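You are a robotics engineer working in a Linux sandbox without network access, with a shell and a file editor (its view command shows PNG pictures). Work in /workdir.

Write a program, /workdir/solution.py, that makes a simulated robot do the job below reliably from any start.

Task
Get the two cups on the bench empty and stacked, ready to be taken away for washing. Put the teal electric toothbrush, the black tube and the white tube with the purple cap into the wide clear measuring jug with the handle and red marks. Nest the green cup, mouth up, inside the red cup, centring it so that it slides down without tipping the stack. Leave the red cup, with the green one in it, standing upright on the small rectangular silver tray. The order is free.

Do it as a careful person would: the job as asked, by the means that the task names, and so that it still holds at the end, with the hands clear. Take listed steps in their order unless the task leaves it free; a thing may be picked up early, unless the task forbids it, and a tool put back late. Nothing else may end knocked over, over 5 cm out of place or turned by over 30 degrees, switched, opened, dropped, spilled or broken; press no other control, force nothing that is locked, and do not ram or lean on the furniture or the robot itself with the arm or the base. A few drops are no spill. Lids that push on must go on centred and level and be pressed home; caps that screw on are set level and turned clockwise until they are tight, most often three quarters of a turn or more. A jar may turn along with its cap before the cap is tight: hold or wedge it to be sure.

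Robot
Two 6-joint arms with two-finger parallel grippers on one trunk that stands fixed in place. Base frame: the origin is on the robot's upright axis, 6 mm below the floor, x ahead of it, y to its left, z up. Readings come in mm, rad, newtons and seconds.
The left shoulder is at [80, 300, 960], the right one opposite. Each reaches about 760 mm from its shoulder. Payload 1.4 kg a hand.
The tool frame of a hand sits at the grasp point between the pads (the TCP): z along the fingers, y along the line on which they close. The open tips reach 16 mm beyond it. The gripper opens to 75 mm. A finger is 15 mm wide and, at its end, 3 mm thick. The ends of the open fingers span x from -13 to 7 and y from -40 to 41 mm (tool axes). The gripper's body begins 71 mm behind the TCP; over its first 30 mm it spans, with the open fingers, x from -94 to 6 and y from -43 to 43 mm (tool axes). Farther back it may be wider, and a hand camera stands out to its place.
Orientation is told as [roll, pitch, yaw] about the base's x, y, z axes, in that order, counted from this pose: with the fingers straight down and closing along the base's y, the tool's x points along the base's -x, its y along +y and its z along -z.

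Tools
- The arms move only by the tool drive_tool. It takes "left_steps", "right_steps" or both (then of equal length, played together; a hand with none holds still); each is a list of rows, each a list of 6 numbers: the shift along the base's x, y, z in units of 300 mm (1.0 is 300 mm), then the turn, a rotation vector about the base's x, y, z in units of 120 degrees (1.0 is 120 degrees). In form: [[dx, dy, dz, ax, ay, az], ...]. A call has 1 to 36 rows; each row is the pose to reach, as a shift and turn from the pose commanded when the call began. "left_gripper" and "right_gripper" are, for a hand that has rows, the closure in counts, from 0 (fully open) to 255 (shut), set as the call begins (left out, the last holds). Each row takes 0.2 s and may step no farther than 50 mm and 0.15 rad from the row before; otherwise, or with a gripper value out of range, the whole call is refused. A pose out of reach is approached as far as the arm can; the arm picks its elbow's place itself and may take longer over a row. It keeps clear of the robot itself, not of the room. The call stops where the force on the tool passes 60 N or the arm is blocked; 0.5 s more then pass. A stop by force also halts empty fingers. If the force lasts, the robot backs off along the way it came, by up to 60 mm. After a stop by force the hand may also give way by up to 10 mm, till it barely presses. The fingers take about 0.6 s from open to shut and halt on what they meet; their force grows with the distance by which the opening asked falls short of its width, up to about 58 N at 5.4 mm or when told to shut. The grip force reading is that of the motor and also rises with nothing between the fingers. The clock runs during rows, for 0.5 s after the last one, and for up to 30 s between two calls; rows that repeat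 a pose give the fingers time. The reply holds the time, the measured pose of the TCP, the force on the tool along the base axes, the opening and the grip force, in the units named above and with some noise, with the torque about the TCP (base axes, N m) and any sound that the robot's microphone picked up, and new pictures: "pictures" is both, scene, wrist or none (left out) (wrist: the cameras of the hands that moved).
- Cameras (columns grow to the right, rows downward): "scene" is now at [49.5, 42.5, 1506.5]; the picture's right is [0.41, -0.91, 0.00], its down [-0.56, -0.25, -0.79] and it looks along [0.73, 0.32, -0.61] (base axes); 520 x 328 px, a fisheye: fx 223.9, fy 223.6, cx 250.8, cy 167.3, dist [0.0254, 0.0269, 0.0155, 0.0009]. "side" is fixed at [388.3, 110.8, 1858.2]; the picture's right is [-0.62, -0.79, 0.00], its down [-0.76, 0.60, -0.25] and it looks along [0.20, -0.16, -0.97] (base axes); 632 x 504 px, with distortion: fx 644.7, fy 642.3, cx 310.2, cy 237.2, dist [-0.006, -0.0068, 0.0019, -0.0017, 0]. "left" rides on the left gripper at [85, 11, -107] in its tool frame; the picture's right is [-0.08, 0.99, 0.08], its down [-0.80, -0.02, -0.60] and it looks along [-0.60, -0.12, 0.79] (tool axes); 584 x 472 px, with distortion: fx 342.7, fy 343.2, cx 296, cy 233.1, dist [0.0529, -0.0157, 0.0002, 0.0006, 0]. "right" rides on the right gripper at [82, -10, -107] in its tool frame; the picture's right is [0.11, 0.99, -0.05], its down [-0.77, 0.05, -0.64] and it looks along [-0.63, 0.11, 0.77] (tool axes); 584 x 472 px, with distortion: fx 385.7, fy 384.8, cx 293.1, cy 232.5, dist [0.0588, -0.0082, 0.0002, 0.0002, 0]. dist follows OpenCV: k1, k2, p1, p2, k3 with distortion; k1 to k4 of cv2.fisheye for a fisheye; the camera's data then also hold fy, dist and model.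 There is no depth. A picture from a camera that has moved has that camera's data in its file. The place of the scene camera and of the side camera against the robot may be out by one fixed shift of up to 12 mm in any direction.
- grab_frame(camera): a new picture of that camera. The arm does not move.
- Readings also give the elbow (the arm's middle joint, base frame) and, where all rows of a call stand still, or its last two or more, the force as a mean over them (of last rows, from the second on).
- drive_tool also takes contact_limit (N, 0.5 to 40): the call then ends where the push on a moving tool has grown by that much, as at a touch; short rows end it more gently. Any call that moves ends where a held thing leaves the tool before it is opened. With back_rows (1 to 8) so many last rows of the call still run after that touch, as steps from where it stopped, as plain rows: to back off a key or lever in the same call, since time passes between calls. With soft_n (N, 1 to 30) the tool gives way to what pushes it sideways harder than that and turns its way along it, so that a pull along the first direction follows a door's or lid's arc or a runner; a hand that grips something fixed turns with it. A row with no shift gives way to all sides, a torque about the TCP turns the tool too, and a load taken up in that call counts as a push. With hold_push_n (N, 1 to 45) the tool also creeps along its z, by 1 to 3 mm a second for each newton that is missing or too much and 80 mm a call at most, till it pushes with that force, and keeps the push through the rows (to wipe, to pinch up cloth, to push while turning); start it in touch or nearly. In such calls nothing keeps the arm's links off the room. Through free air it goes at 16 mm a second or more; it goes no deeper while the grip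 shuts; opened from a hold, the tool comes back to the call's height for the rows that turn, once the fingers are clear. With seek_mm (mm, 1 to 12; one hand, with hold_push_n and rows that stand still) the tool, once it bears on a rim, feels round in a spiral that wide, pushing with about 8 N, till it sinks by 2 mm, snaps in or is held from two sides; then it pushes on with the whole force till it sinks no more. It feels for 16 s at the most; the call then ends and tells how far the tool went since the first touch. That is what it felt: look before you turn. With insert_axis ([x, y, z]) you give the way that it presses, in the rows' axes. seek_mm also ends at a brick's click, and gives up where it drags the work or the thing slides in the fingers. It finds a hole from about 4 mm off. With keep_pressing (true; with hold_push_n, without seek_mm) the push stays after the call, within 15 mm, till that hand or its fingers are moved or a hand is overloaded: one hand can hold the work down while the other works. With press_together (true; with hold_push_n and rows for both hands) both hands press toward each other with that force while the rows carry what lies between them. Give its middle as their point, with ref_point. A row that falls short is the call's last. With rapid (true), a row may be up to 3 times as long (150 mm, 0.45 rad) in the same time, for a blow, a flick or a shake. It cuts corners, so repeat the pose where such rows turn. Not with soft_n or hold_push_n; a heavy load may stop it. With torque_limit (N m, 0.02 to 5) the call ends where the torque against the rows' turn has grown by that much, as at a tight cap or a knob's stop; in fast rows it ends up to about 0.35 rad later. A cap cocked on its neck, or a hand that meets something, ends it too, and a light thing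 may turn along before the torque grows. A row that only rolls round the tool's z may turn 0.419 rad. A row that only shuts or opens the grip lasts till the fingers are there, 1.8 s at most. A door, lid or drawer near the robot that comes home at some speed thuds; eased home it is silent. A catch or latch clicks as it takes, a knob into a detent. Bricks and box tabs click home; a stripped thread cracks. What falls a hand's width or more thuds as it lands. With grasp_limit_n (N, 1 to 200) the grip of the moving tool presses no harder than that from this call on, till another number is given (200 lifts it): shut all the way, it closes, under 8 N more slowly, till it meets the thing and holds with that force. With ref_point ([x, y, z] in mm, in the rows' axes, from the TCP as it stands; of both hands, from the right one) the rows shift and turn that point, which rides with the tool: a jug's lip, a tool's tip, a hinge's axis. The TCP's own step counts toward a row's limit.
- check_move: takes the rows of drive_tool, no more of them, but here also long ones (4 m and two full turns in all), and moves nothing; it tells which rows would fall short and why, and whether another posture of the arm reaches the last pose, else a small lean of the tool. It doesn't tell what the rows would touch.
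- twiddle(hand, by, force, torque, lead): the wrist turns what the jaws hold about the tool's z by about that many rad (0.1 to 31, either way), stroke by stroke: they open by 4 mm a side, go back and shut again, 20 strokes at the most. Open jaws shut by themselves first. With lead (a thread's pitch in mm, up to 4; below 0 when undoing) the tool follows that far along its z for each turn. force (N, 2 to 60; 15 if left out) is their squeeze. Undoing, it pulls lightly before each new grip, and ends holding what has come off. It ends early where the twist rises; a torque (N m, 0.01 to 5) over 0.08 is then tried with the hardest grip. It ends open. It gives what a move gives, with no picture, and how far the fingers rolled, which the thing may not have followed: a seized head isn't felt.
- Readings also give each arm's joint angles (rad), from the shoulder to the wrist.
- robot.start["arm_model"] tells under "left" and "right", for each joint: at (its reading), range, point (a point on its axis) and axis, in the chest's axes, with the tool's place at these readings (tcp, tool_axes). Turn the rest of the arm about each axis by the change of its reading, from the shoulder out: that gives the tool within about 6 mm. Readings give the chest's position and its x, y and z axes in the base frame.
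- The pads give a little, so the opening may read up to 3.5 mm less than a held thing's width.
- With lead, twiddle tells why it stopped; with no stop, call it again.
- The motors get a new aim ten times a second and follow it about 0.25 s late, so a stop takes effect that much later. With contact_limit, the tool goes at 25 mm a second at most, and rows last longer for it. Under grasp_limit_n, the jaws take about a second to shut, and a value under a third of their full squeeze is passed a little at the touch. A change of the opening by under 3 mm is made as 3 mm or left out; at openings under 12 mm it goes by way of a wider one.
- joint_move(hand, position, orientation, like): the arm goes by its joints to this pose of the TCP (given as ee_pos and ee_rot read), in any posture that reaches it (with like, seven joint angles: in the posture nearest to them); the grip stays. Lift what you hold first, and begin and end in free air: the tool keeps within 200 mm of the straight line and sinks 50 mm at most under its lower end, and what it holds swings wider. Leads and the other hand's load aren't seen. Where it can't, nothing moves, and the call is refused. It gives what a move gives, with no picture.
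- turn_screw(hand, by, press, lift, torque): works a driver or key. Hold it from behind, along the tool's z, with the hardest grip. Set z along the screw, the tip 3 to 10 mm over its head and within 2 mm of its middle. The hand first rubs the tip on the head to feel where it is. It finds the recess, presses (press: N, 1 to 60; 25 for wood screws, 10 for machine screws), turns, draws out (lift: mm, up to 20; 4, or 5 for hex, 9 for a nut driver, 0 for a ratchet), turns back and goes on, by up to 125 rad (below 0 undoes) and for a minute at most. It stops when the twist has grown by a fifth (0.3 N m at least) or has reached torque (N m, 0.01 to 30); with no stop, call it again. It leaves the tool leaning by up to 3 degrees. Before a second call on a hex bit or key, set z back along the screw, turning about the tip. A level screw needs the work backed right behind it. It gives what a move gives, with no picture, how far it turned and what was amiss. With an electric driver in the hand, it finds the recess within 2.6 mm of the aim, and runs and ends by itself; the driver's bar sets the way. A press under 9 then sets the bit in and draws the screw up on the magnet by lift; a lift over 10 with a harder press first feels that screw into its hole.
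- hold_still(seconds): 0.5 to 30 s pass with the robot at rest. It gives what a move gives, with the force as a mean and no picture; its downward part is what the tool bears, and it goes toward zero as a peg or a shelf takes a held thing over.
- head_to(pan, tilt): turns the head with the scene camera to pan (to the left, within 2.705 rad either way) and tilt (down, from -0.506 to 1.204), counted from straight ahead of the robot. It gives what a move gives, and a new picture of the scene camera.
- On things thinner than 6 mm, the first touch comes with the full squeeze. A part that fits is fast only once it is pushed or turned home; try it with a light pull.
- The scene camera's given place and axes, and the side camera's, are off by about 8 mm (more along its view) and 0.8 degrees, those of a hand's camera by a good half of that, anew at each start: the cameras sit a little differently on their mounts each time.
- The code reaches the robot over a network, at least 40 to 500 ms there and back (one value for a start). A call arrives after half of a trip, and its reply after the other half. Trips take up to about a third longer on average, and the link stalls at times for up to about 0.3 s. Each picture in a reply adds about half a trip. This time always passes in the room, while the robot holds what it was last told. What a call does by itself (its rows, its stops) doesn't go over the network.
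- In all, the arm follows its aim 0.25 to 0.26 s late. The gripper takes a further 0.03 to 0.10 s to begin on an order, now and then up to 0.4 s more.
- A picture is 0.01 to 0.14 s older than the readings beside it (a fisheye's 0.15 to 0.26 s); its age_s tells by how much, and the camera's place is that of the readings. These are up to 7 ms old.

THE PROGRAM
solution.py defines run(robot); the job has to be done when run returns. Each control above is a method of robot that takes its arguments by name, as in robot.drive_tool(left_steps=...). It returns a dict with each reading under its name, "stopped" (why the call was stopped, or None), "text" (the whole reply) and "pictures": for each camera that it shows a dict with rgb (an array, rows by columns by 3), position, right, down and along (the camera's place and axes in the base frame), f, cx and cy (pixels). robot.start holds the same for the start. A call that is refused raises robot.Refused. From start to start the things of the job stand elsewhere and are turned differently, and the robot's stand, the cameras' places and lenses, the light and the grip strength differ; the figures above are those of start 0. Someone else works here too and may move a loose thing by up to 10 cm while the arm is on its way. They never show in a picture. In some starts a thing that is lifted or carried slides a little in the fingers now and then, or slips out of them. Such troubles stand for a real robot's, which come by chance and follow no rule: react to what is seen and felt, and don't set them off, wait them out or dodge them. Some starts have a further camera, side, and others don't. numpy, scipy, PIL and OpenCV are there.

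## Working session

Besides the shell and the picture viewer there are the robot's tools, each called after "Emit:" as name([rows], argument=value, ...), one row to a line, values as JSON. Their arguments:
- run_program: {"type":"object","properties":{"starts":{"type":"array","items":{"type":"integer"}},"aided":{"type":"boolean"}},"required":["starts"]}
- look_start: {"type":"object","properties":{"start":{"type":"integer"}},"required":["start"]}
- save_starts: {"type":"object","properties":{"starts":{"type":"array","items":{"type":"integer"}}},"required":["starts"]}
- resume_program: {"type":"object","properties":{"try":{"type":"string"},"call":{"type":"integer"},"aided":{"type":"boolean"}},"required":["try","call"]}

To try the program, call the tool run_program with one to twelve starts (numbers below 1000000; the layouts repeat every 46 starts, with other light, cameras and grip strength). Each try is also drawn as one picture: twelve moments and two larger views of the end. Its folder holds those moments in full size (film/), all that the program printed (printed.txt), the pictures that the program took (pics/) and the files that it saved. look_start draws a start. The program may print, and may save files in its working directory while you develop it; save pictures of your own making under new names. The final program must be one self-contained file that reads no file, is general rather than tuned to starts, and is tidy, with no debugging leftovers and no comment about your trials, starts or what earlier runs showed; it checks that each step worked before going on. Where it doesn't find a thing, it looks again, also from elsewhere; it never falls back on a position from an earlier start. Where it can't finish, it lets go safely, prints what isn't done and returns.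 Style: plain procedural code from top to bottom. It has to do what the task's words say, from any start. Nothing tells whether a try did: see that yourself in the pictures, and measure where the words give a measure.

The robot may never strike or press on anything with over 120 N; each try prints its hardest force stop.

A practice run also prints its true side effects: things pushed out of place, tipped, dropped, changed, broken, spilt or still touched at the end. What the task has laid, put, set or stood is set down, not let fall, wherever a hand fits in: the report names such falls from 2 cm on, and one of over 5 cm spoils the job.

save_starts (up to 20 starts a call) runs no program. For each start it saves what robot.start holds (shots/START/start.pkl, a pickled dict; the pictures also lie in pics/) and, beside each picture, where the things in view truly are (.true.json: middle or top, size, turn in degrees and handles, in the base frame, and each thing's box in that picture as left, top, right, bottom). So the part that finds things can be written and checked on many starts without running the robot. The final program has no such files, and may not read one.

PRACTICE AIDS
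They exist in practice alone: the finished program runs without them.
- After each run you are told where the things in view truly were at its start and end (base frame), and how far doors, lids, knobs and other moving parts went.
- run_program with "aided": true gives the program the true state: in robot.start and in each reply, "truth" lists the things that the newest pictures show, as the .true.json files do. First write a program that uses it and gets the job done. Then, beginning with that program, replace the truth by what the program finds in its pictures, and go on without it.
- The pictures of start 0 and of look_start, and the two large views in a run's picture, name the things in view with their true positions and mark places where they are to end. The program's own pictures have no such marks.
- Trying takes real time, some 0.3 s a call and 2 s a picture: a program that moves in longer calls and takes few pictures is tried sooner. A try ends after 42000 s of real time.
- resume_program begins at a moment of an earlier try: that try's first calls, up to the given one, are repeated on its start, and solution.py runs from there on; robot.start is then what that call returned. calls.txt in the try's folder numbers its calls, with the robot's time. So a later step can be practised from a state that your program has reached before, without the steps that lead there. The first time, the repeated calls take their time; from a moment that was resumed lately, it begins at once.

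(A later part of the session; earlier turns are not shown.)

```bash
cd /workdir; cat parts/1_head.py parts/2_shapes.py
```

```text
"""Put the toothbrush and both tubes into the jug, then stack the two cups on the tray.

The hand cameras first survey the bench. That calibrates both arms and locates the things, by fitting
their outlines to the pictures. Then one arm moves a thing at a time while the other arm watches.

Lengths are in mm. A pose is a 4 x 4 matrix in the base frame; a thing's origin is the middle of its foot.
"""
import itertools
from collections import Counter

import cv2
import numpy as np
from scipy.sparse.csgraph import dijkstra
from scipy.spatial import Delaunay, KDTree
from scipy.spatial.transform import Rotation

# ---------------------------------------------------------------- the robot

HANDS = {"left": 1, "right": -1}
OTHER = {"left": "right", "right": "left"}
UPPER_ARM, FOREARM, WRIST_LINK, ELBOW_ZERO = 264.0, 252.3, 74.0, 0.24
WRIST_TO_TCP = np.array([44.0, 0.0, 166.4])
JOINT_LOW = np.array([-2.0, -1.5, 0.45, -1.535, -1.535, -2.055])
JOINT_HIGH = np.array([2.0, 2.0, 2.9, 1.535, 1.535, 2.055])
# How far the command has to lead each joint against friction, going back and going forth; and against a load.
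LEAD = np.radians([[-0.18, -0.8, -0.5, -0.3, -0.28, -0.28], [0.2, 0.5, 0.4, 0.38, 0.3, 0.3]])
LOAD_LEAD = np.radians([0, -0.45, -0.35, -1.1, 0, 0])
BACKLASH = np.radians([0.14, 0.03, 0.01, 0.02, 0.045, 0.03])  # how far each link trails its motor
JOINT_LEVER = np.array([550, 500, 400, 300, 250, 250])  # how far the hand or its load goes per rad
# The usual errors of the six joints; then, each as a turn and a shift, of the camera's mount and the arm's base.
ERROR_SPREAD = np.array([0.002, 0.008, 0.008, 0.04, 0.035, 0.04, 0.005, 0.005, 0.006, 0.4, 0.3, 0.4,
                         0.0016, 0.001, 0, 0.5, 1, 1.4])
LEAST_MATCHES, LEAST_MEETING = 12, 400  # features in a pair of pictures, and in a good calibration
PAST_FINGERS = 0.22  # how far off a hand camera's axis its view is clear of the fingers
EMPTY_GAP, FULL_GAP, ARM_RADIUS, TRUNK_RADIUS = 1.0, 75.0, 52.0, 130.0

# Poses of the left hand (x, y, z, heading, pitch from straight down, roll); the right hand mirrors them.
RAISED = (310, 300, 990, 0, 0, 0)
HOME = (365, 290, 1085, -25, 25, 0)
SURVEY = [(320, 380, 1000, 10, 50, 50), (330, 450, 1040, -40, 55, -50), (490, 400, 1200, -35, 58, 68), HOME,
          (430, 100, 1160, -80, 57, -85), (330, 20, 1000, -30, 55, -85), (310, 60, 1010, 25, 52, 0),
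          (350, 80, 1050, 5, 22, 10), (390, 70, 1110, -15, 37, 85)]

# Convex pieces of a finger, as corners (x, z, thickness) in the tool frame.
FINGER = [[(4, 16, 3), (-6, 16, 3), (5, -5, 5), (-23, -5, 5)],
          [(5, -5, 5), (-23, -5, 5), (5, -54, 22), (-70, -54, 22)],
          [(5, -53, 24), (-92, -53, 24), (5, -67, 24), (-92, -67, 24)]]
# The two straight edges of an open finger that the hand's own camera sees against the room.
FINGER_EDGES = np.array([[(-9, 37.5, 12), (-34.2, 37.5, -25)], [(5, 46.7, -12), (5, 61.2, -48)]])

# ---------------------------------------------------------------- the things

BRUSH, BLACK, WHITE = "toothbrush", "black tube", "white tube"
RED, GREEN, JUG, HANDLE, TRAY = "red cup", "green cup", "jug", "jug handle", "tray"
CONTENTS, TUBES, CUPS, CLEAR = (WHITE, BRUSH, BLACK), (WHITE, BLACK), (RED, GREEN), (JUG, HANDLE, TRAY)
CONTAINERS = (GREEN, RED, JUG, TRAY)
THINGS = (RED, GREEN, BLACK, BRUSH, WHITE, JUG, TRAY)
SEATS = {WHITE: JUG, BRUSH: JUG, BLACK: JUG, RED: TRAY, GREEN: RED}  # what goes where, in the order of the work
SURE = {RED: 0.25, GREEN: 0.15, BLACK: 0.25, BRUSH: 0.25, WHITE: 0.25, JUG: 0.28, TRAY: 0.35}  # least score of a fit
COLOURS = ["red", "green", "teal", "black", "white", "purple"]

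# Cross-sections from the foot up: height, half length, half width, colour above that height.
SECTIONS = {
    GREEN: [(0, 28, 28, "green"), (2, 29, 29, "green"), (85, 34.3, 34.3, None)],
    RED: [(0, 34.5, 34.5, "red"), (2, 35.6, 35.6, "red"), (95, 38.4, 38.4, None)],
    BRUSH: [(0, 14.5, 14.5, "teal"), (108, 14.2, 14.2, "teal"), (134, 8.7, 8.7, "teal"), (141, 4, 4, "teal"),
            (193, 3.3, 3.3, "white"), (198, 6, 6, "white"), (207, 5, 5, None)],
    BLACK: [(0, 19, 19, "black"), (25, 20, 20, "black"), (80, 21.8, 16, "black"), (190, 28.6, 0.9, None)],
    WHITE: [(0, 16, 16, "purple"), (17, 17, 17, "white"), (40, 18, 16.8, "white"), (70, 20.2, 13.4, "white"),
            (100, 22.5, 7.8, "white"), (126, 24.3, 1.5, None)],
    JUG: [(0, 47.5, 47.5, None), (145, 55, 55, None)],
    HANDLE: [(30, 5, 9, None), (120, 5, 9, None)],
    TRAY: [(0, 75, 43.5, None), (12.5, 73, 44, None)],
}
HANDLE_REACH, BRUSH_HEAD = 94.5, 193.0
WALL, FLOOR = 3.0, {GREEN: 5.0, RED: 5.0, JUG: 5.0, TRAY: 3.0}
SEARCH_AREA = (420, 820, -520, 460)
BENCH_HEIGHTS = range(780, 870, 10)

GRIP_HEIGHTS = {WHITE: {110: 0, 117: 1}, BLACK: {155: 0, 175: 0.5}, BRUSH: {153: 0, 163: 0, 178: 0}}  # with their costs
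PINCH_DEPTH = {RED: 18.0, GREEN: 12.0}  # how far the fingers reach below a cup's rim
GRIP_FORCE = {WHITE: 15, BLACK: 20, BRUSH: 25, RED: 35, GREEN: 35}
GRASP_SPARE, RELEASE_SPARE = 22.0, 9.0  # how much wider than the thing the fingers open
FALLS = {WHITE: range(0, 31, 5), GREEN: range(12, 36, 2)}  # what may be left to slide where the fingers don't fit in
STOP_COST = 4.0  # of setting a thing down on its way, to take it anew
PATIENCE = 6  # failed steps after which a thing is given up
FAR = 50  # gaps beyond this all count alike

UP = np.array([0.0, 0.0, 1.0])

arms = {}  # per hand: its readings, its commanded pose, its calibration and what it holds
poses = {}  # per thing: where it was last seen
unsure = set()  # the things that have to be sought anew
troubles = Counter()  # per thing: how often a step with it has failed
room = {}  # the height of the bench


class Trouble(Exception):
    """A step did not work."""


# ---------------------------------------------------------------- poses

def shift(offset):
    offset = np.asarray(offset, float)
    pose = np.tile(np.eye(4), offset.shape[:-1] + (1, 1))
    pose[..., :3, 3] = offset
    return pose


def turn(axis, angle):
    i, j = {"x": (1, 2), "y": (2, 0), "z": (0, 1)}[axis]
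    pose = np.tile(np.eye(4), np.shape(angle) + (1, 1))
    pose[..., i, i] = pose[..., j, j] = np.cos(angle)
    pose[..., j, i] = np.sin(angle)
    pose[..., i, j] = -np.sin(angle)
    return pose


def apply(pose, points):
    return points @ np.swapaxes(pose[..., :3, :3], -1, -2) + pose[..., None, :3, 3]


def nudged(pose, step):
    """The pose turned about its own origin by step[:3] and shifted by step[3:], in base axes."""
    moved = shift(pose[:3, 3] + step[3:6])
    moved[:3, :3] = Rotation.from_rotvec(step[:3]).as_matrix() @ pose[:3, :3]
    return moved


def step_between(start, end):
    return np.r_[Rotation.from_matrix(end[:3, :3] @ start[:3, :3].T).as_rotvec(), end[:3, 3] - start[:3, 3]]


def norm(vectors):
    return np.linalg.norm(vectors, axis=-1)


def unit(vectors):
    return vectors / (norm(vectors)[..., None] + 1e-9)


def distance(pose, other):
    return norm(pose[..., :3, 3] - other[..., :3, 3])


def on_axis(pose, z):
    """The point at this height on a thing's axis, or those at several."""
    return pose[:3, 3] + np.multiply.outer(z, pose[:3, 2])


def tilt(pose):
    return np.degrees(np.arccos(np.clip(pose[..., 2, 2], -1, 1)))


def pointing(heading, pitch, roll=0.0):
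    """A tool attitude, from angles in degrees."""
    return turn("z", np.radians(heading)) @ turn("y", np.pi - np.radians(pitch)) @ turn("z", np.radians(roll))


STANDOFF = shift(-60 * UP)  # from a grasp back to where the hand's straight approach begins


# ---------------------------------------------------------------- kinematics

def chain(hand, joints):
    """Shoulder, elbow, end of the forearm and wrist centre, and the pose of the tool."""
    q = np.moveaxis(joints, -1, 0)
    out = np.stack([np.cos(q[0]), np.sin(q[0]), 0 * q[0]], -1)
    points = [[60, 300 * HANDS[hand], 960] + 20 * out]
    slopes = [q[1], q[1] + q[2] - ELBOW_ZERO, q[1] + q[2] + q[3]]
    for length, slope in zip((UPPER_ARM, FOREARM, WRIST_LINK), slopes):
        slope = np.asarray(slope)[..., None]
        points.append(points[-1] + length * (np.sin(slope) * out + np.cos(slope) * [0, 0, 1]))
    attitude = turn("z", q[0]) @ turn("y", slopes[2]) @ turn("x", q[4]) @ turn("z", q[5])
    return np.stack(points, -2), shift(points[-1]) @ attitude @ shift(WRIST_TO_TCP)


def forward(hand, joints):
    return chain(hand, joints)[1]


def inverse(hand, pose):
    """Joints for a tool pose. Out of reach, the elbow comes out straighter than its limit."""
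    wrist = (pose @ shift(-WRIST_TO_TCP))[..., :3, 3] - [60, 300 * HANDS[hand], 960]
    heading = np.arctan2(wrist[..., 1], wrist[..., 0])
    local = turn("z", -heading) @ pose
    slope = np.arctan2(local[..., 0, 2], local[..., 2, 2]) % (2 * np.pi)
    out = np.hypot(wrist[..., 0], wrist[..., 1]) - 20 - WRIST_LINK * np.sin(slope)
    up = wrist[..., 2] - WRIST_LINK * np.cos(slope)
    bend = np.arccos(np.clip((out ** 2 + up ** 2 - UPPER_ARM ** 2 - FOREARM ** 2) / (2 * UPPER_ARM * FOREARM), -1, 1))
    shoulder = np.arctan2(out, up) - np.arctan2(FOREARM * np.sin(bend), UPPER_ARM + FOREARM * np.cos(bend))
    return np.stack([heading, shoulder, bend + ELBOW_ZERO, slope - shoulder - bend - ELBOW_ZERO,
                     -np.arcsin(np.clip(local[..., 1, 2], -1, 1)), np.arctan2(local[..., 1, 0], local[..., 1, 1])], -1)


def joint_room(joints):
    """The least angle to a joint's limit; 150 mm of spare reach count as one rad."""
    bends = np.cos((JOINT_LOW[2] - ELBOW_ZERO) / 2) - np.cos((joints[..., 2] - ELBOW_ZERO) / 2)
    return np.minimum(np.minimum(joints - JOINT_LOW, JOINT_HIGH - joints).min(-1), (UPPER_ARM + FOREARM) * bends / 150)


def joint_error(hand, joints):
    """True minus read joint angles: the calibrated offsets, and the sag under the arm's own weight."""
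    slope = joints[..., 1:4].sum(-1)
    sag = np.zeros(joints.shape)
    sag[..., 1] = 0.45 + 0.17 * np.sin(joints[..., 1])
    sag[..., 2] = 0.9 - 0.23 * joints[..., 2]
    sag[..., 3] = 0.43 * np.sin(slope) - 0.25 * joints[..., 3]
    sag[..., 4] = 0.5 * np.cos(slope) * np.sin(joints[..., 4])
    return arms[hand]["errors"][:6] + np.radians(sag)


def base_pose(hand, errors):
    """The pose of an arm's base. The robot's own calibration sets it so that the TCP is right round its rest pose."""
    rest = shift([400, 300 * HANDS[hand], 890])
    corners = box(*[(-70, 70)] * 3)
    joints = inverse(hand, rest @ shift(corners) @ pointing(0, 0))
    reached = forward(hand, joints + joint_error(hand, joints))[:, :3, 3]
    correction = Rotation.align_vectors(corners, reached - reached.mean(0))[0].as_rotvec()
    return nudged(rest, errors + [*correction, 0, 0, 0]) @ shift(-reached.mean(0))


def set_errors(hand, errors):
    arms[hand]["errors"] = errors
    arms[hand]["base"] = base_pose(hand, errors[12:])


def tool_at(hand, joints, way=0):
    """The true tool pose at these readings; way is the direction in which each joint moved last."""
    return arms[hand]["base"] @ forward(hand, joints + joint_error(hand, joints) - BACKLASH * way)


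def links_at(hand, joints):
    return apply(arms[hand]["base"], chain(hand, joints + joint_error(hand, joints))[0])


def tool_now(hand):
    return tool_at(hand, arms[hand]["joints"], arms[hand]["way"])


def joints_for(hand, pose):
    """The readings at which the tool truly has this pose."""
    joints = inverse(hand, np.linalg.inv(arms[hand]["base"]) @ pose)
    return joints - joint_error(hand, joints)


def posture(hand, named):
    x, y, z, heading, pitch, roll = named
    side = HANDS[hand]
    return inverse(hand, shift([x, side * y, z]) @ pointing(side * heading, pitch, side * roll))


# ---------------------------------------------------------------- shapes

def height(name):
    return SECTIONS[name][-1][0]


def half_axes(name, z):
    heights, lengths, widths, _ = zip(*SECTIONS[name])
    return np.interp(z, heights, lengths), np.interp(z, heights, widths)


def colour_at(name, z):
    """Index into COLOURS, or -1 for clear and shiny things."""
    colour = [section[3] for section in SECTIONS[name][:-1] if section[0] <= max(z, SECTIONS[name][0][0])][-1]
    return COLOURS.index(colour) if colour else -1


def ring(name, z, count=48):
    """Points round a thing's cross-section."""
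    length, width = half_axes(name, z)
    angle = np.arange(count) * 2 * np.pi / count
    x, y = np.cos(angle), np.sin(angle)
    squareness = (np.abs(x) ** 16 + np.abs(y) ** 16) ** (1 / 16) if name == TRAY else 1
    return np.c_[length * x / squareness, width * y / squareness, np.full(count, z)]


def build_edges(name):
    """The edges of a thing's mesh: middle, vector, normals of the two faces, colour, and whether on the rim."""
    heights = [section[0] for section in SECTIONS[name]]
    levels = np.unique(np.concatenate([np.linspace(a, b, 2 + int((b - a) / 6)) for a, b in zip(heights, heights[1:])]))
    rings = [ring(name, z) for z in levels]
    grid = np.array([rings[0] * [0, 0, 1]] + rings + [rings[-1] * [0, 0, 1]])
    ahead = np.roll(grid, -1, 1)
    faces = unit(np.cross(ahead[1:] - grid[:-1], grid[1:] - ahead[:-1]))
    upright = (grid[1:-2], grid[2:-1], faces[1:-1], np.roll(faces, 1, 1)[1:-1])
    level = (grid[1:-1], ahead[1:-1], faces[:-1], faces[1:])
    start, end, face, other = (np.concatenate(pair).reshape(-1, 3) for pair in zip(upright, level))
    middle = (start + end) / 2
    return {"middle": middle, "vector": end - start, "face": face, "other": other,
            "colour": np.array([colour_at(name, z) for z in middle[:, 2]]), "rim": middle[:, 2] == heights[-1]}


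EDGES = {name: build_edges(name) for name in SECTIONS}


def outline(name, pose, eye):
    """A thing's outline as seen from the eye: points, outward normals, tangents and colours."""
    edges = EDGES[name]
    sight = edges["middle"] - (eye - pose[:3, 3]) @ pose[:3, :3]
    shown = (sight * edges["face"]).sum(1) * (sight * edges["other"]).sum(1) < 0
    if name in (JUG, TRAY):
        shown |= edges["rim"]
    normals = unit(np.cross(sight[shown], edges["vector"][shown]))
    normals *= np.sign((normals * (edges["face"] + edges["other"])[shown]).sum(1))[:, None]
    return (apply(pose, edges["middle"][shown]), normals @ pose[:3, :3].T,
            edges["vector"][shown] @ pose[:3, :3].T, edges["colour"][shown])


def box(xs, ys, zs):
    return np.array(list(itertools.product(xs, ys, zs)), float)


def hand_pieces(gap):
    """Convex pieces in the tool frame: the fingers, the plate, the motors, the camera's stalk and the camera."""
    fingers = [np.array([(x, side * (gap / 2 + y), z) for x, z, thick in piece for y in (0, thick)])
               for piece in FINGER for side in (1, -1)]
    return fingers + [box((-94, 6), (-44, 44), (-85, -66)), box((-85, -17), (-31, 31), (-195, -85)),
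                      box((-17, 70), (-10, 10), (-124, -112)), box((60, 91), (-22, 22), (-131, -101))]


def arm_pieces(hand, joints, gap):
    """Convex pieces of the whole arm in the base frame."""
    points, tool = links_at(hand, joints), tool_at(hand, joints)
    ball = 45 * unit(box((-1, 0, 1), (-1, 0, 1), (-1, 0, 1)))
    return [apply(tool, piece) for piece in hand_pieces(gap)] + [np.r_[a + ball, b + ball]
                                                                 for a, b in zip(points, points[1:])]


def gap_to(name, pose, points):
    """Distance from points to a thing's material, below zero within it."""
    x, y, z = np.moveaxis((points - pose[:3, 3]) @ pose[:3, :3], -1, 0)
    length, width = half_axes(name, z)
    if name == TRAY:
        side = np.maximum(np.abs(x) - length, np.abs(y) - width)
    elif name == HANDLE:
        side, z = np.maximum(np.abs(x + 18) - 24, np.abs(y) - 12), z - 15
    else:
        side = np.hypot(np.maximum(np.abs(x) - (length - width), 0), y) - width
    ends = np.maximum(z - height(name), -z)
    gap = np.where((side > 0) & (ends > 0), np.hypot(side, ends), np.maximum(side, ends))
    if name in FLOOR:
        gap = np.maximum(gap, np.minimum(-side - WALL, z - FLOOR[name]))
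    return gap
```

```bash
cd /workdir; cat parts/3_pictures.py parts/4_find.py
```

```text
# ---------------------------------------------------------------- pictures

def make_view(hand, picture):
    """A hand camera's picture, with the state of both arms when it was taken."""
    told = shift(picture["position"])
    told[:3, :3] = Rotation.from_matrix(np.array([picture[k] for k in ("right", "down", "along")]).T).as_matrix()
    return {"hand": hand, "rgb": np.ascontiguousarray(picture["rgb"], np.uint8),
            "lens": np.array([[picture["f"], 0, picture["cx"]], [0, picture.get("fy", picture["f"]), picture["cy"]],
                              [0, 0, 1]], float),
            "dist": np.array(picture.get("dist", np.zeros(5)), float),
            "mount": np.linalg.inv(forward(hand, arms[hand]["joints"])) @ told,
            "way": arms[hand]["way"], "arms": {h: (arm["joints"], arm["gap"]) for h, arm in arms.items()}}


def camera_mount(view):
    """The true pose of a view's camera in the tool frame."""
    arm = arms[view["hand"]]
    return nudged(np.eye(4), arm["errors"][6:12]) @ shift(arm["camera_offset"]) @ view["mount"]


def camera_pose(view):
    hand = view["hand"]
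    return tool_at(hand, view["arms"][hand][0], view["way"]) @ camera_mount(view)


def project(view, points):
    """Pixels and depths of points in the base frame."""
    x, y, depth = np.moveaxis((points - view["pose"][:3, 3]) @ view["pose"][:3, :3], -1, 0)
    x, y = x / np.maximum(depth, 5), y / np.maximum(depth, 5)
    k1, k2, p1, p2, k3 = view["dist"]
    r2 = np.minimum(x * x + y * y, 2)
    radial = 1 + r2 * (k1 + r2 * (k2 + r2 * k3)) + 2 * (p1 * y + p2 * x)
    (fx, _, cx), (_, fy, cy), _ = view["lens"]
    return np.stack([cx + fx * (x * radial + p2 * r2), cy + fy * (y * radial + p1 * r2)], -1), depth


def sample(image, pixels):
    """Image values at a two-dimensional array of pixels; zero outside the image."""
    return cv2.remap(image, pixels.astype(np.float32), None, cv2.INTER_LINEAR)


def draw_depth(view, depth_map, pieces):
    """The depth map with these convex pieces drawn in, each at its least depth."""
    drawn = np.full(depth_map.shape, 1e4, np.float32)
    for pixels, depth in sorted((project(view, piece) for piece in pieces), key=lambda shown: -shown[1].min()):
        if depth.min() > 10:
            hull = cv2.convexHull(np.int32(pixels.round()))
            cv2.fillConvexPoly(drawn, hull, depth.min())
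            cv2.polylines(drawn, [hull], True, depth.min(), 3)
    return np.minimum(depth_map, drawn)


def cover(view, name):
    """Depth map of all that may hide the named thing: the arms and the other opaque things."""
    pieces = [apply(pose, np.r_[ring(other, low[0], 16), ring(other, high[0], 16)])
              for other, pose in poses.items() if other != name and other not in CLEAR
              for low, high in zip(SECTIONS[other], SECTIONS[other][1:])]
    return draw_depth(view, view["depth"], pieces)


def in_sight(depth_map, pixels, depth):
    rows, columns = depth_map.shape
    x, y = np.moveaxis(np.int32(pixels.round()), -1, 0)
    inside = (depth > 30) & (x > 2) & (y > 2) & (x < columns - 3) & (y < rows - 3)
    return inside & (depth < depth_map[y * inside, x * inside])


def ramp(value, low, high):
    return np.clip((value - low) / (high - low), 0, 1)


def white_balance(views):
    """Channel gains that make the brightest unclipped parts of these pictures grey."""
    pixels = np.concatenate([view["rgb"][::4, ::4].reshape(-1, 3) for view in views])
    pixels = pixels[pixels.max(1) < 250]
    white = pixels[pixels.min(1) >= np.percentile(pixels.min(1), 98)].mean(0)
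    return np.float32(white.mean() / white)


def develop(view):
    """Add to a view its colour maps and its edge map."""
    image = cv2.GaussianBlur(np.float32(view["rgb"]), (0, 0), 0.7) * arms[view["hand"]]["gains"]
    hue, saturation, value = cv2.split(cv2.cvtColor(image / 255, cv2.COLOR_RGB2HSV))

    def near(middle, width):
        return ramp(np.abs((hue - middle + 180) % 360 - 180), width + 5, width - 5)

    vivid = ramp(saturation, 0.15, 0.28) * ramp(saturation * value, 0.03, 0.07)
    view["colours"] = np.uint8(255 * np.stack([
        near(357, 17) * ramp(saturation, 0.5, 0.7) * vivid, near(105, 50) * vivid, near(187, 32) * vivid,
        ramp(value, 0.42, 0.26) * ramp(saturation * value, 0.18, 0.1),
        ramp(saturation, 0.3, 0.15) * ramp(value, 0.4, 0.55), near(300, 42) * vivid], -1))

    # Edge strength against its surroundings, with the edge's direction as a doubled angle.
    dx, dy = (cv2.Scharr(image, -1, *order, scale=1 / 32) for order in ((1, 0), (0, 1)))
    xx, xy, yy = (cv2.GaussianBlur((a * b).mean(2), (0, 0), 0.7) for a, b in ((dx, dx), (dx, dy), (dy, dy)))
    scale = cv2.dilate(xx + yy, np.ones((5, 5))) + 2 + 2 * np.percentile(xx + yy, 30)
    view["edges"] = np.stack([(xx - yy) / scale, 2 * xy / scale], -1).astype(np.float32)
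    return view


def situate(view):
    """Add to a view its camera's true pose and the depth map of the arms."""
    hand = view["hand"]
    view["pose"] = camera_pose(view)
    pieces = arm_pieces(hand, *view["arms"][hand])[:7] + arm_pieces(OTHER[hand], *view["arms"][OTHER[hand]])
    view["depth"] = draw_depth(view, np.full(view["rgb"].shape[:2], 1e4, np.float32), pieces)
    return view


def doubled(direction):
    """Cosine and sine of twice the angle of a direction, which is the same for its opposite."""
    x, y = np.moveaxis(unit(direction), -1, 0)
    return np.stack([x * x - y * y, 2 * x * y], -1)


def find_camera_offset(views):
    """How far a hand's camera sits from its told place, by the edges of the fingers, which stay put in its views."""
    edges = np.mean([view["edges"] for view in views], 0)
    ends = np.r_[FINGER_EDGES, FINGER_EDGES * [1, -1, 1]]
    points, offset = np.linspace(ends[:, 0], ends[:, 1], 30, axis=1), np.zeros(3)
    for blur, span in ((4, 18), (1.5, 3.5), (0.7, 0.7)):
        offsets = offset + box(*[np.linspace(-span, span, 17)] * 3)
        pixels = project({**views[0], "pose": views[0]["mount"]}, points - offsets[:, None, None])[0]
        along = doubled(np.gradient(pixels, axis=2)).reshape(len(offsets), -1, 2)
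        found = sample(cv2.GaussianBlur(edges, (0, 0), blur), pixels.reshape(along.shape))
        offset = offsets[(found * along).sum((1, 2)).argmin()]
    return offset


def match_features(views):
    """Features seen in two views: the numbers of both views, and both rays in their cameras' frames."""
    sift = cv2.SIFT_create(contrastThreshold=0.02, enable_precise_upscale=True)
    features = {}
    for k, view in enumerate(views):
        points, looks = sift.detectAndCompute(cv2.cvtColor(view["rgb"], cv2.COLOR_RGB2GRAY), None)
        if len(points) >= LEAST_MATCHES:
            flat = cv2.undistortPoints(np.array([[point.pt] for point in points]), view["lens"], view["dist"])[:, 0]
            features[k] = np.c_[flat, np.ones(len(flat))], np.sqrt(looks / looks.sum(1, keepdims=True))
    matches = [(np.zeros(0, int), np.zeros(0, int), np.zeros((0, 3)), np.zeros((0, 3)))]
    for i, j in itertools.combinations(features, 2):
        unlike = 1 - features[i][1] @ features[j][1].T
        best = unlike.argmin(1)
        first, second = np.partition(unlike, 1, 1)[:, :2].T
        a, b = features[i][0], features[j][0][best]
        mutual = unlike.min(0)[best] == first
        on_gripper = norm(a - b) < 0.006
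        good = np.flatnonzero(mutual & (first < 0.6 * second) & ~on_gripper)
        if len(good) >= LEAST_MATCHES:
            agree = cv2.findEssentialMat(a[good, :2], b[good, :2], np.eye(3), cv2.RANSAC, 0.999, 0.003, 200)[1]
            good = good[np.flatnonzero(agree)]
        if len(good) >= LEAST_MATCHES:
            matches.append((np.full(len(good), i), np.full(len(good), j), unit(a[good]), unit(b[good])))
    return [np.concatenate(column) for column in zip(*matches)]


def calibrate(views):
    """Find the errors of both arms at which the rays to the same features meet. Tells how many then do."""
    first, second, first_rays, second_rays = match_features(views)

    def misses(errors):
        for hand, own in zip(HANDS, errors.reshape(2, -1)):
            set_errors(hand, own * ERROR_SPREAD)
        cameras = np.array([camera_pose(view) for view in views])
        a = np.einsum("nij,nj->ni", cameras[first, :3, :3], first_rays)
        b = np.einsum("nij,nj->ni", cameras[second, :3, :3], second_rays)
        baseline = cameras[first, :3, 3] - cameras[second, :3, 3]
        plane = np.cross(a, baseline)
        return 1000 * (plane * b).sum(1) / (np.hypot(norm(plane), norm(np.cross(b, baseline))) + 1e-9)

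    guess = np.zeros(2 * len(ERROR_SPREAD))
    identity = np.eye(len(guess))
    for tolerance in (56, 34, 22, 14, 8, 5.5, 4, 3, 2):  # in mrad
        miss = misses(guess)
        slopes = np.array([(misses(guess + 1e-3 * axis) - miss) / 1e-3 for axis in identity])
        for _ in range(8):
            weighted = slopes / (tolerance ** 2 + miss ** 2) ** 1.5
            step = -np.linalg.solve(weighted @ slopes.T + identity, weighted @ miss + guess)
            guess, miss = guess + step, miss + step @ slopes
    return (np.abs(misses(guess)) < 3).sum()


# ---------------------------------------------------------------- finding things

def measure_outline(name, pose, view, depth_map, reach):
    """Seek the true edge across each visible outline point, about reach mm either way.

    Gives the points, their normals, the mm to the edge, its weight, and the visible and the matching length.
    """
    points, normals, tangents, colours = outline(name, pose, view["pose"][:3, 3])
    (pixels, outward, along), depths = project(view, np.array([points, points + normals, points + tangents]))
    seen = in_sight(depth_map, pixels, depths[0])
    if seen.sum() < 6:
        return None
    outward, along, pixels, colours = (outward - pixels)[seen], (along - pixels)[seen], pixels[seen], colours[seen]
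    pixel = 1 / np.median(norm(outward))
    reach = max(reach, 1.3 * pixel)
    offsets = np.linspace(-2.5, 2.5, 2 * int(3.5 * reach / pixel) + 1) * reach
    line = pixels[:, None] + offsets[:, None] * outward[:, None]
    strength = np.maximum(-(sample(view["edges"], line) * doubled(along)[:, None]).sum(-1), 0)
    if colours[0] >= 0:
        beside = 2.5 * unit(outward)[:, None]
        within, beyond = (sample(view["colours"], line + side * beside)[np.arange(len(line)), :, colours] / 255
                          for side in (-1, 1))
        strength *= np.sqrt((0.1 + 0.9 * within) * (1 - 0.7 * beyond))
    belief = strength ** 3 * np.exp(-0.5 * (offsets / reach) ** 2) + 1e-6
    offset = belief @ offsets / belief.sum(1)
    variance = belief @ offsets ** 2 / belief.sum(1) - offset ** 2
    length = norm(along) * pixel
    weight = np.minimum(length / 6, 1) * ramp(belief.max(1), 0, 0.3) / (variance + pixel ** 2)
    on_edge = strength[:, np.abs(offsets) <= pixel].max(1)
    return points[seen], normals[seen], offset, weight, length.sum(), length @ on_edge


def fit(name, start, views, freedom, reach=6.0):
    """Fit a thing's outline to the views. Each row of freedom is a step that it may well have taken from the start.

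    Each view may be off by a small shift of its own. Gives the pose, and a score from 0 to 1.
    """
    views = [view for view in views if measure_outline(name, start, view, view["depth"], 0)]
    depth_maps = [cover(view, name) for view in views]
    count = len(freedom)
    state = np.zeros(count + 3 * len(views))
    for stage in (1, 0.8, 0.6, 0.45, 0.3, 0.2, 0.1, 0):
        pose = nudged(start, state[:count] @ freedom)
        matrix, vector, visible, matching = np.eye(len(state)), -state, 0, 0
        for k, (view, depth_map) in enumerate(zip(views, depth_maps)):
            own, slack = slice(count + 3 * k, count + 3 * k + 3), 0.3 + distance(view["pose"], start) / 400
            found = measure_outline(name, shift(slack * state[own]) @ pose, view, depth_map, stage * reach)
            if found:
                points, normals, offset, weight, length, matched = found
                slopes = np.zeros((len(points), len(state)))
                slopes[:, :count] = np.c_[np.cross(points - pose[:3, 3], normals), normals] @ freedom.T
                slopes[:, own] = slack * normals
                matrix += slopes.T * weight @ slopes
                vector += slopes.T * weight @ offset
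                visible, matching = visible + length, matching + matched
        state += np.linalg.solve(matrix, vector)
    return nudged(start, state[:count] @ freedom), matching / (visible + 40)


def resting_freedom(name, slide, lean=0.0, rise=1.5):
    """The freedom of a thing that is not held, from mm and degrees."""
    return np.diag([*np.radians([lean, lean, 2 * slide * (name in (*TUBES, TRAY))]), slide, slide, rise])


def held_freedom(pose, tool):
    """The freedom of a thing between the fingers: above all, it may swing about their pads and slide down."""
    turns = np.r_[np.radians([[2], [8], [2]]) * tool[:3, :3].T, [0.08 * pose[:3, 2]]]
    return np.r_[np.c_[turns, np.cross(turns, pose[:3, 3] - tool[:3, 3])], np.diag([0, 0, 0, 2, 2, 5])[3:]]


def slice_evidence(views, depth_maps, grid):
    """Over a level grid of points: the mean colour maps and the mean edge, turned into the grid's plane."""
    total, count = np.zeros(grid.shape[:2] + (len(COLOURS) + 2,), np.float32), np.ones(grid.shape[:2])
    for view, depth_map in zip(views, depth_maps):
        pixels, depth = project(view, grid)
        seen = in_sight(depth_map, pixels, depth)
        edge = sample(cv2.GaussianBlur(view["edges"], (0, 0), 1), pixels)[seen]
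        angle = np.arctan2(edge[:, 1], edge[:, 0]) / 2
        normal = np.c_[np.cos(angle), np.sin(angle)]
        normal = np.stack([(np.gradient(pixels, axis=k)[seen] * normal).sum(1) for k in (0, 1)], -1)
        total[seen] += np.c_[sample(view["colours"], pixels)[seen] / 255, norm(edge)[:, None] * doubled(normal)]
        count += seen
    return total / np.float32(count[..., None])


def probes(name, attitude):
    """Points of a thing so turned, each with the evidence expected there: its colours, and edges on its top."""
    channels = np.eye(len(COLOURS) + 2)
    found = []
    if tilt(attitude) < 1 and name != BRUSH:
        rim = apply(attitude, ring(name, height(name), 32))
        edges = -doubled((np.roll(rim, 1, 0) - np.roll(rim, -1, 0))[:, :2]) @ channels[-2:]
        found += list(zip(rim, edges / len(rim)))
    if name not in CLEAR:
        across = attitude[:3, 1]
        sides = [across, -across, np.cross(across, UP), np.cross(UP, across)][:4 if tilt(attitude) < 45 else 2]
        for z, side in itertools.product(np.array([0.07, 0.35, 0.6, 0.9]) * height(name), sides):
            colour, (length, width) = channels[colour_at(name, z)], half_axes(name, z)
            found.append((on_axis(attitude, z) + 0.7 * width * side, colour / 16))
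            found.append((on_axis(attitude, z) + (length + 12) * side, -colour / 24))
    return found


def search(name, views, attitudes, area, count=4):
    """The likeliest poses of a thing in the area, with one of these attitudes (which include its height)."""
    cell, border = 2.5, 90 if tilt(attitudes[0]) > 1 else 36
    xs, ys = (np.arange(low - cell * border, high + cell * border, cell) for low, high in (area[:2], area[2:]))
    depth_maps = [cover(view, name) for view in views]
    slices = {}
    scores = np.zeros((len(attitudes), len(xs) - 2 * border, len(ys) - 2 * border), np.float32)
    for score, attitude in zip(scores, attitudes):
        for point, expected in probes(name, attitude):
            z = round(point[2])
            if z not in slices:
                grid = np.stack(np.meshgrid(xs, ys, [z], indexing="ij"), -1)[:, :, 0]
                slices[z] = np.moveaxis(slice_evidence(views, depth_maps, grid), -1, 0).copy()
            i, j = border + np.int32(np.round(point[:2] / cell))
            for k in np.flatnonzero(expected):
                score += expected[k] * slices[z][k, i:i + score.shape[0], j:j + score.shape[1]]
    found = []
    for _ in range(count):
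        k, i, j = np.unravel_index(scores.argmax(), scores.shape)
        found.append((scores[k, i, j], shift([xs[i + border], ys[j + border], 0]) @ attitudes[k]))
        scores[:, max(i - 5, 0):i + 6, max(j - 5, 0):j + 6] = -1
    return [pose for score, pose in found if score >= 0.6 * found[0][0]]


def standing(name, z):
    """The attitudes in which a thing can stand at this height."""
    step = {TRAY: 4, BLACK: 15, WHITE: 15}.get(name, 180)
    return shift([0, 0, z]) @ turn("z", np.radians(np.arange(0, 180, step)))


def leaning(z):
    """The attitudes in which a thing at this height can lean on a rim."""
    headings = turn("z", np.radians(np.arange(0, 360, 20)))
    return np.concatenate([shift(z * UP) @ headings @ turn("y", np.radians(lean)) for lean in (12, 22, 32)])


def lying(name):
    """The attitudes in which a thing can lie on the bench."""
    headings = turn("z", np.radians(np.arange(0, 360, 7.5)))
    return shift((room["bench"] + SECTIONS[name][1][1]) * UP) @ headings @ turn("y", np.pi / 2)


def best_fit(name, starts, views, freedom):
    return max((fit(name, start, views, freedom) for start in starts), key=lambda result: result[1], default=(None, 0))


def is_nested(views):
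    """Whether the views from above show green in the red cup's mouth, and all the red rim round it."""
    top, shares = height(RED), []
    mouth = ring(RED, top - 2, 24) * [0.3, 0.3, 1]
    rims = [ring(RED, top + up, 24) * [scale, scale, 1] for up in (-3, 0, 3) for scale in (0.9, 0.95, 1)]
    for view in views:
        pixels, depth = project(view, apply(poses[RED], np.array([mouth, *rims])))
        if unit(view["pose"][:3, 3] - on_axis(poses[RED], top))[2] > 0.25:
            seen, colours = in_sight(view["depth"], pixels, depth).all(0), sample(view["colours"], pixels) / 255
            if seen.mean() > 0.7:
                shares.append([colours[0, seen, colour_at(GREEN, 0)].mean(),
                               colours[1:, seen, colour_at(RED, 0)].max(0).mean()])
    return bool(shares) and all(np.median(shares, 0) > [0.4, 0.7])


def find_handle(views):
    """The pose of the jug's handle: where, round the jug, its outline matches best."""
    depth_maps = [cover(view, HANDLE) for view in views]

    def score(pose):
        found = [measure_outline(HANDLE, pose, view, depth_map, 0) for view, depth_map in zip(views, depth_maps)]
        return sum(one[5] for one in found if one) / (200 + sum(one[4] for one in found if one))

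    return max(poses[JUG] @ turn("z", np.radians(np.arange(0, 360, 1.5))) @ shift([HANDLE_REACH, 0, 0]), key=score)
```

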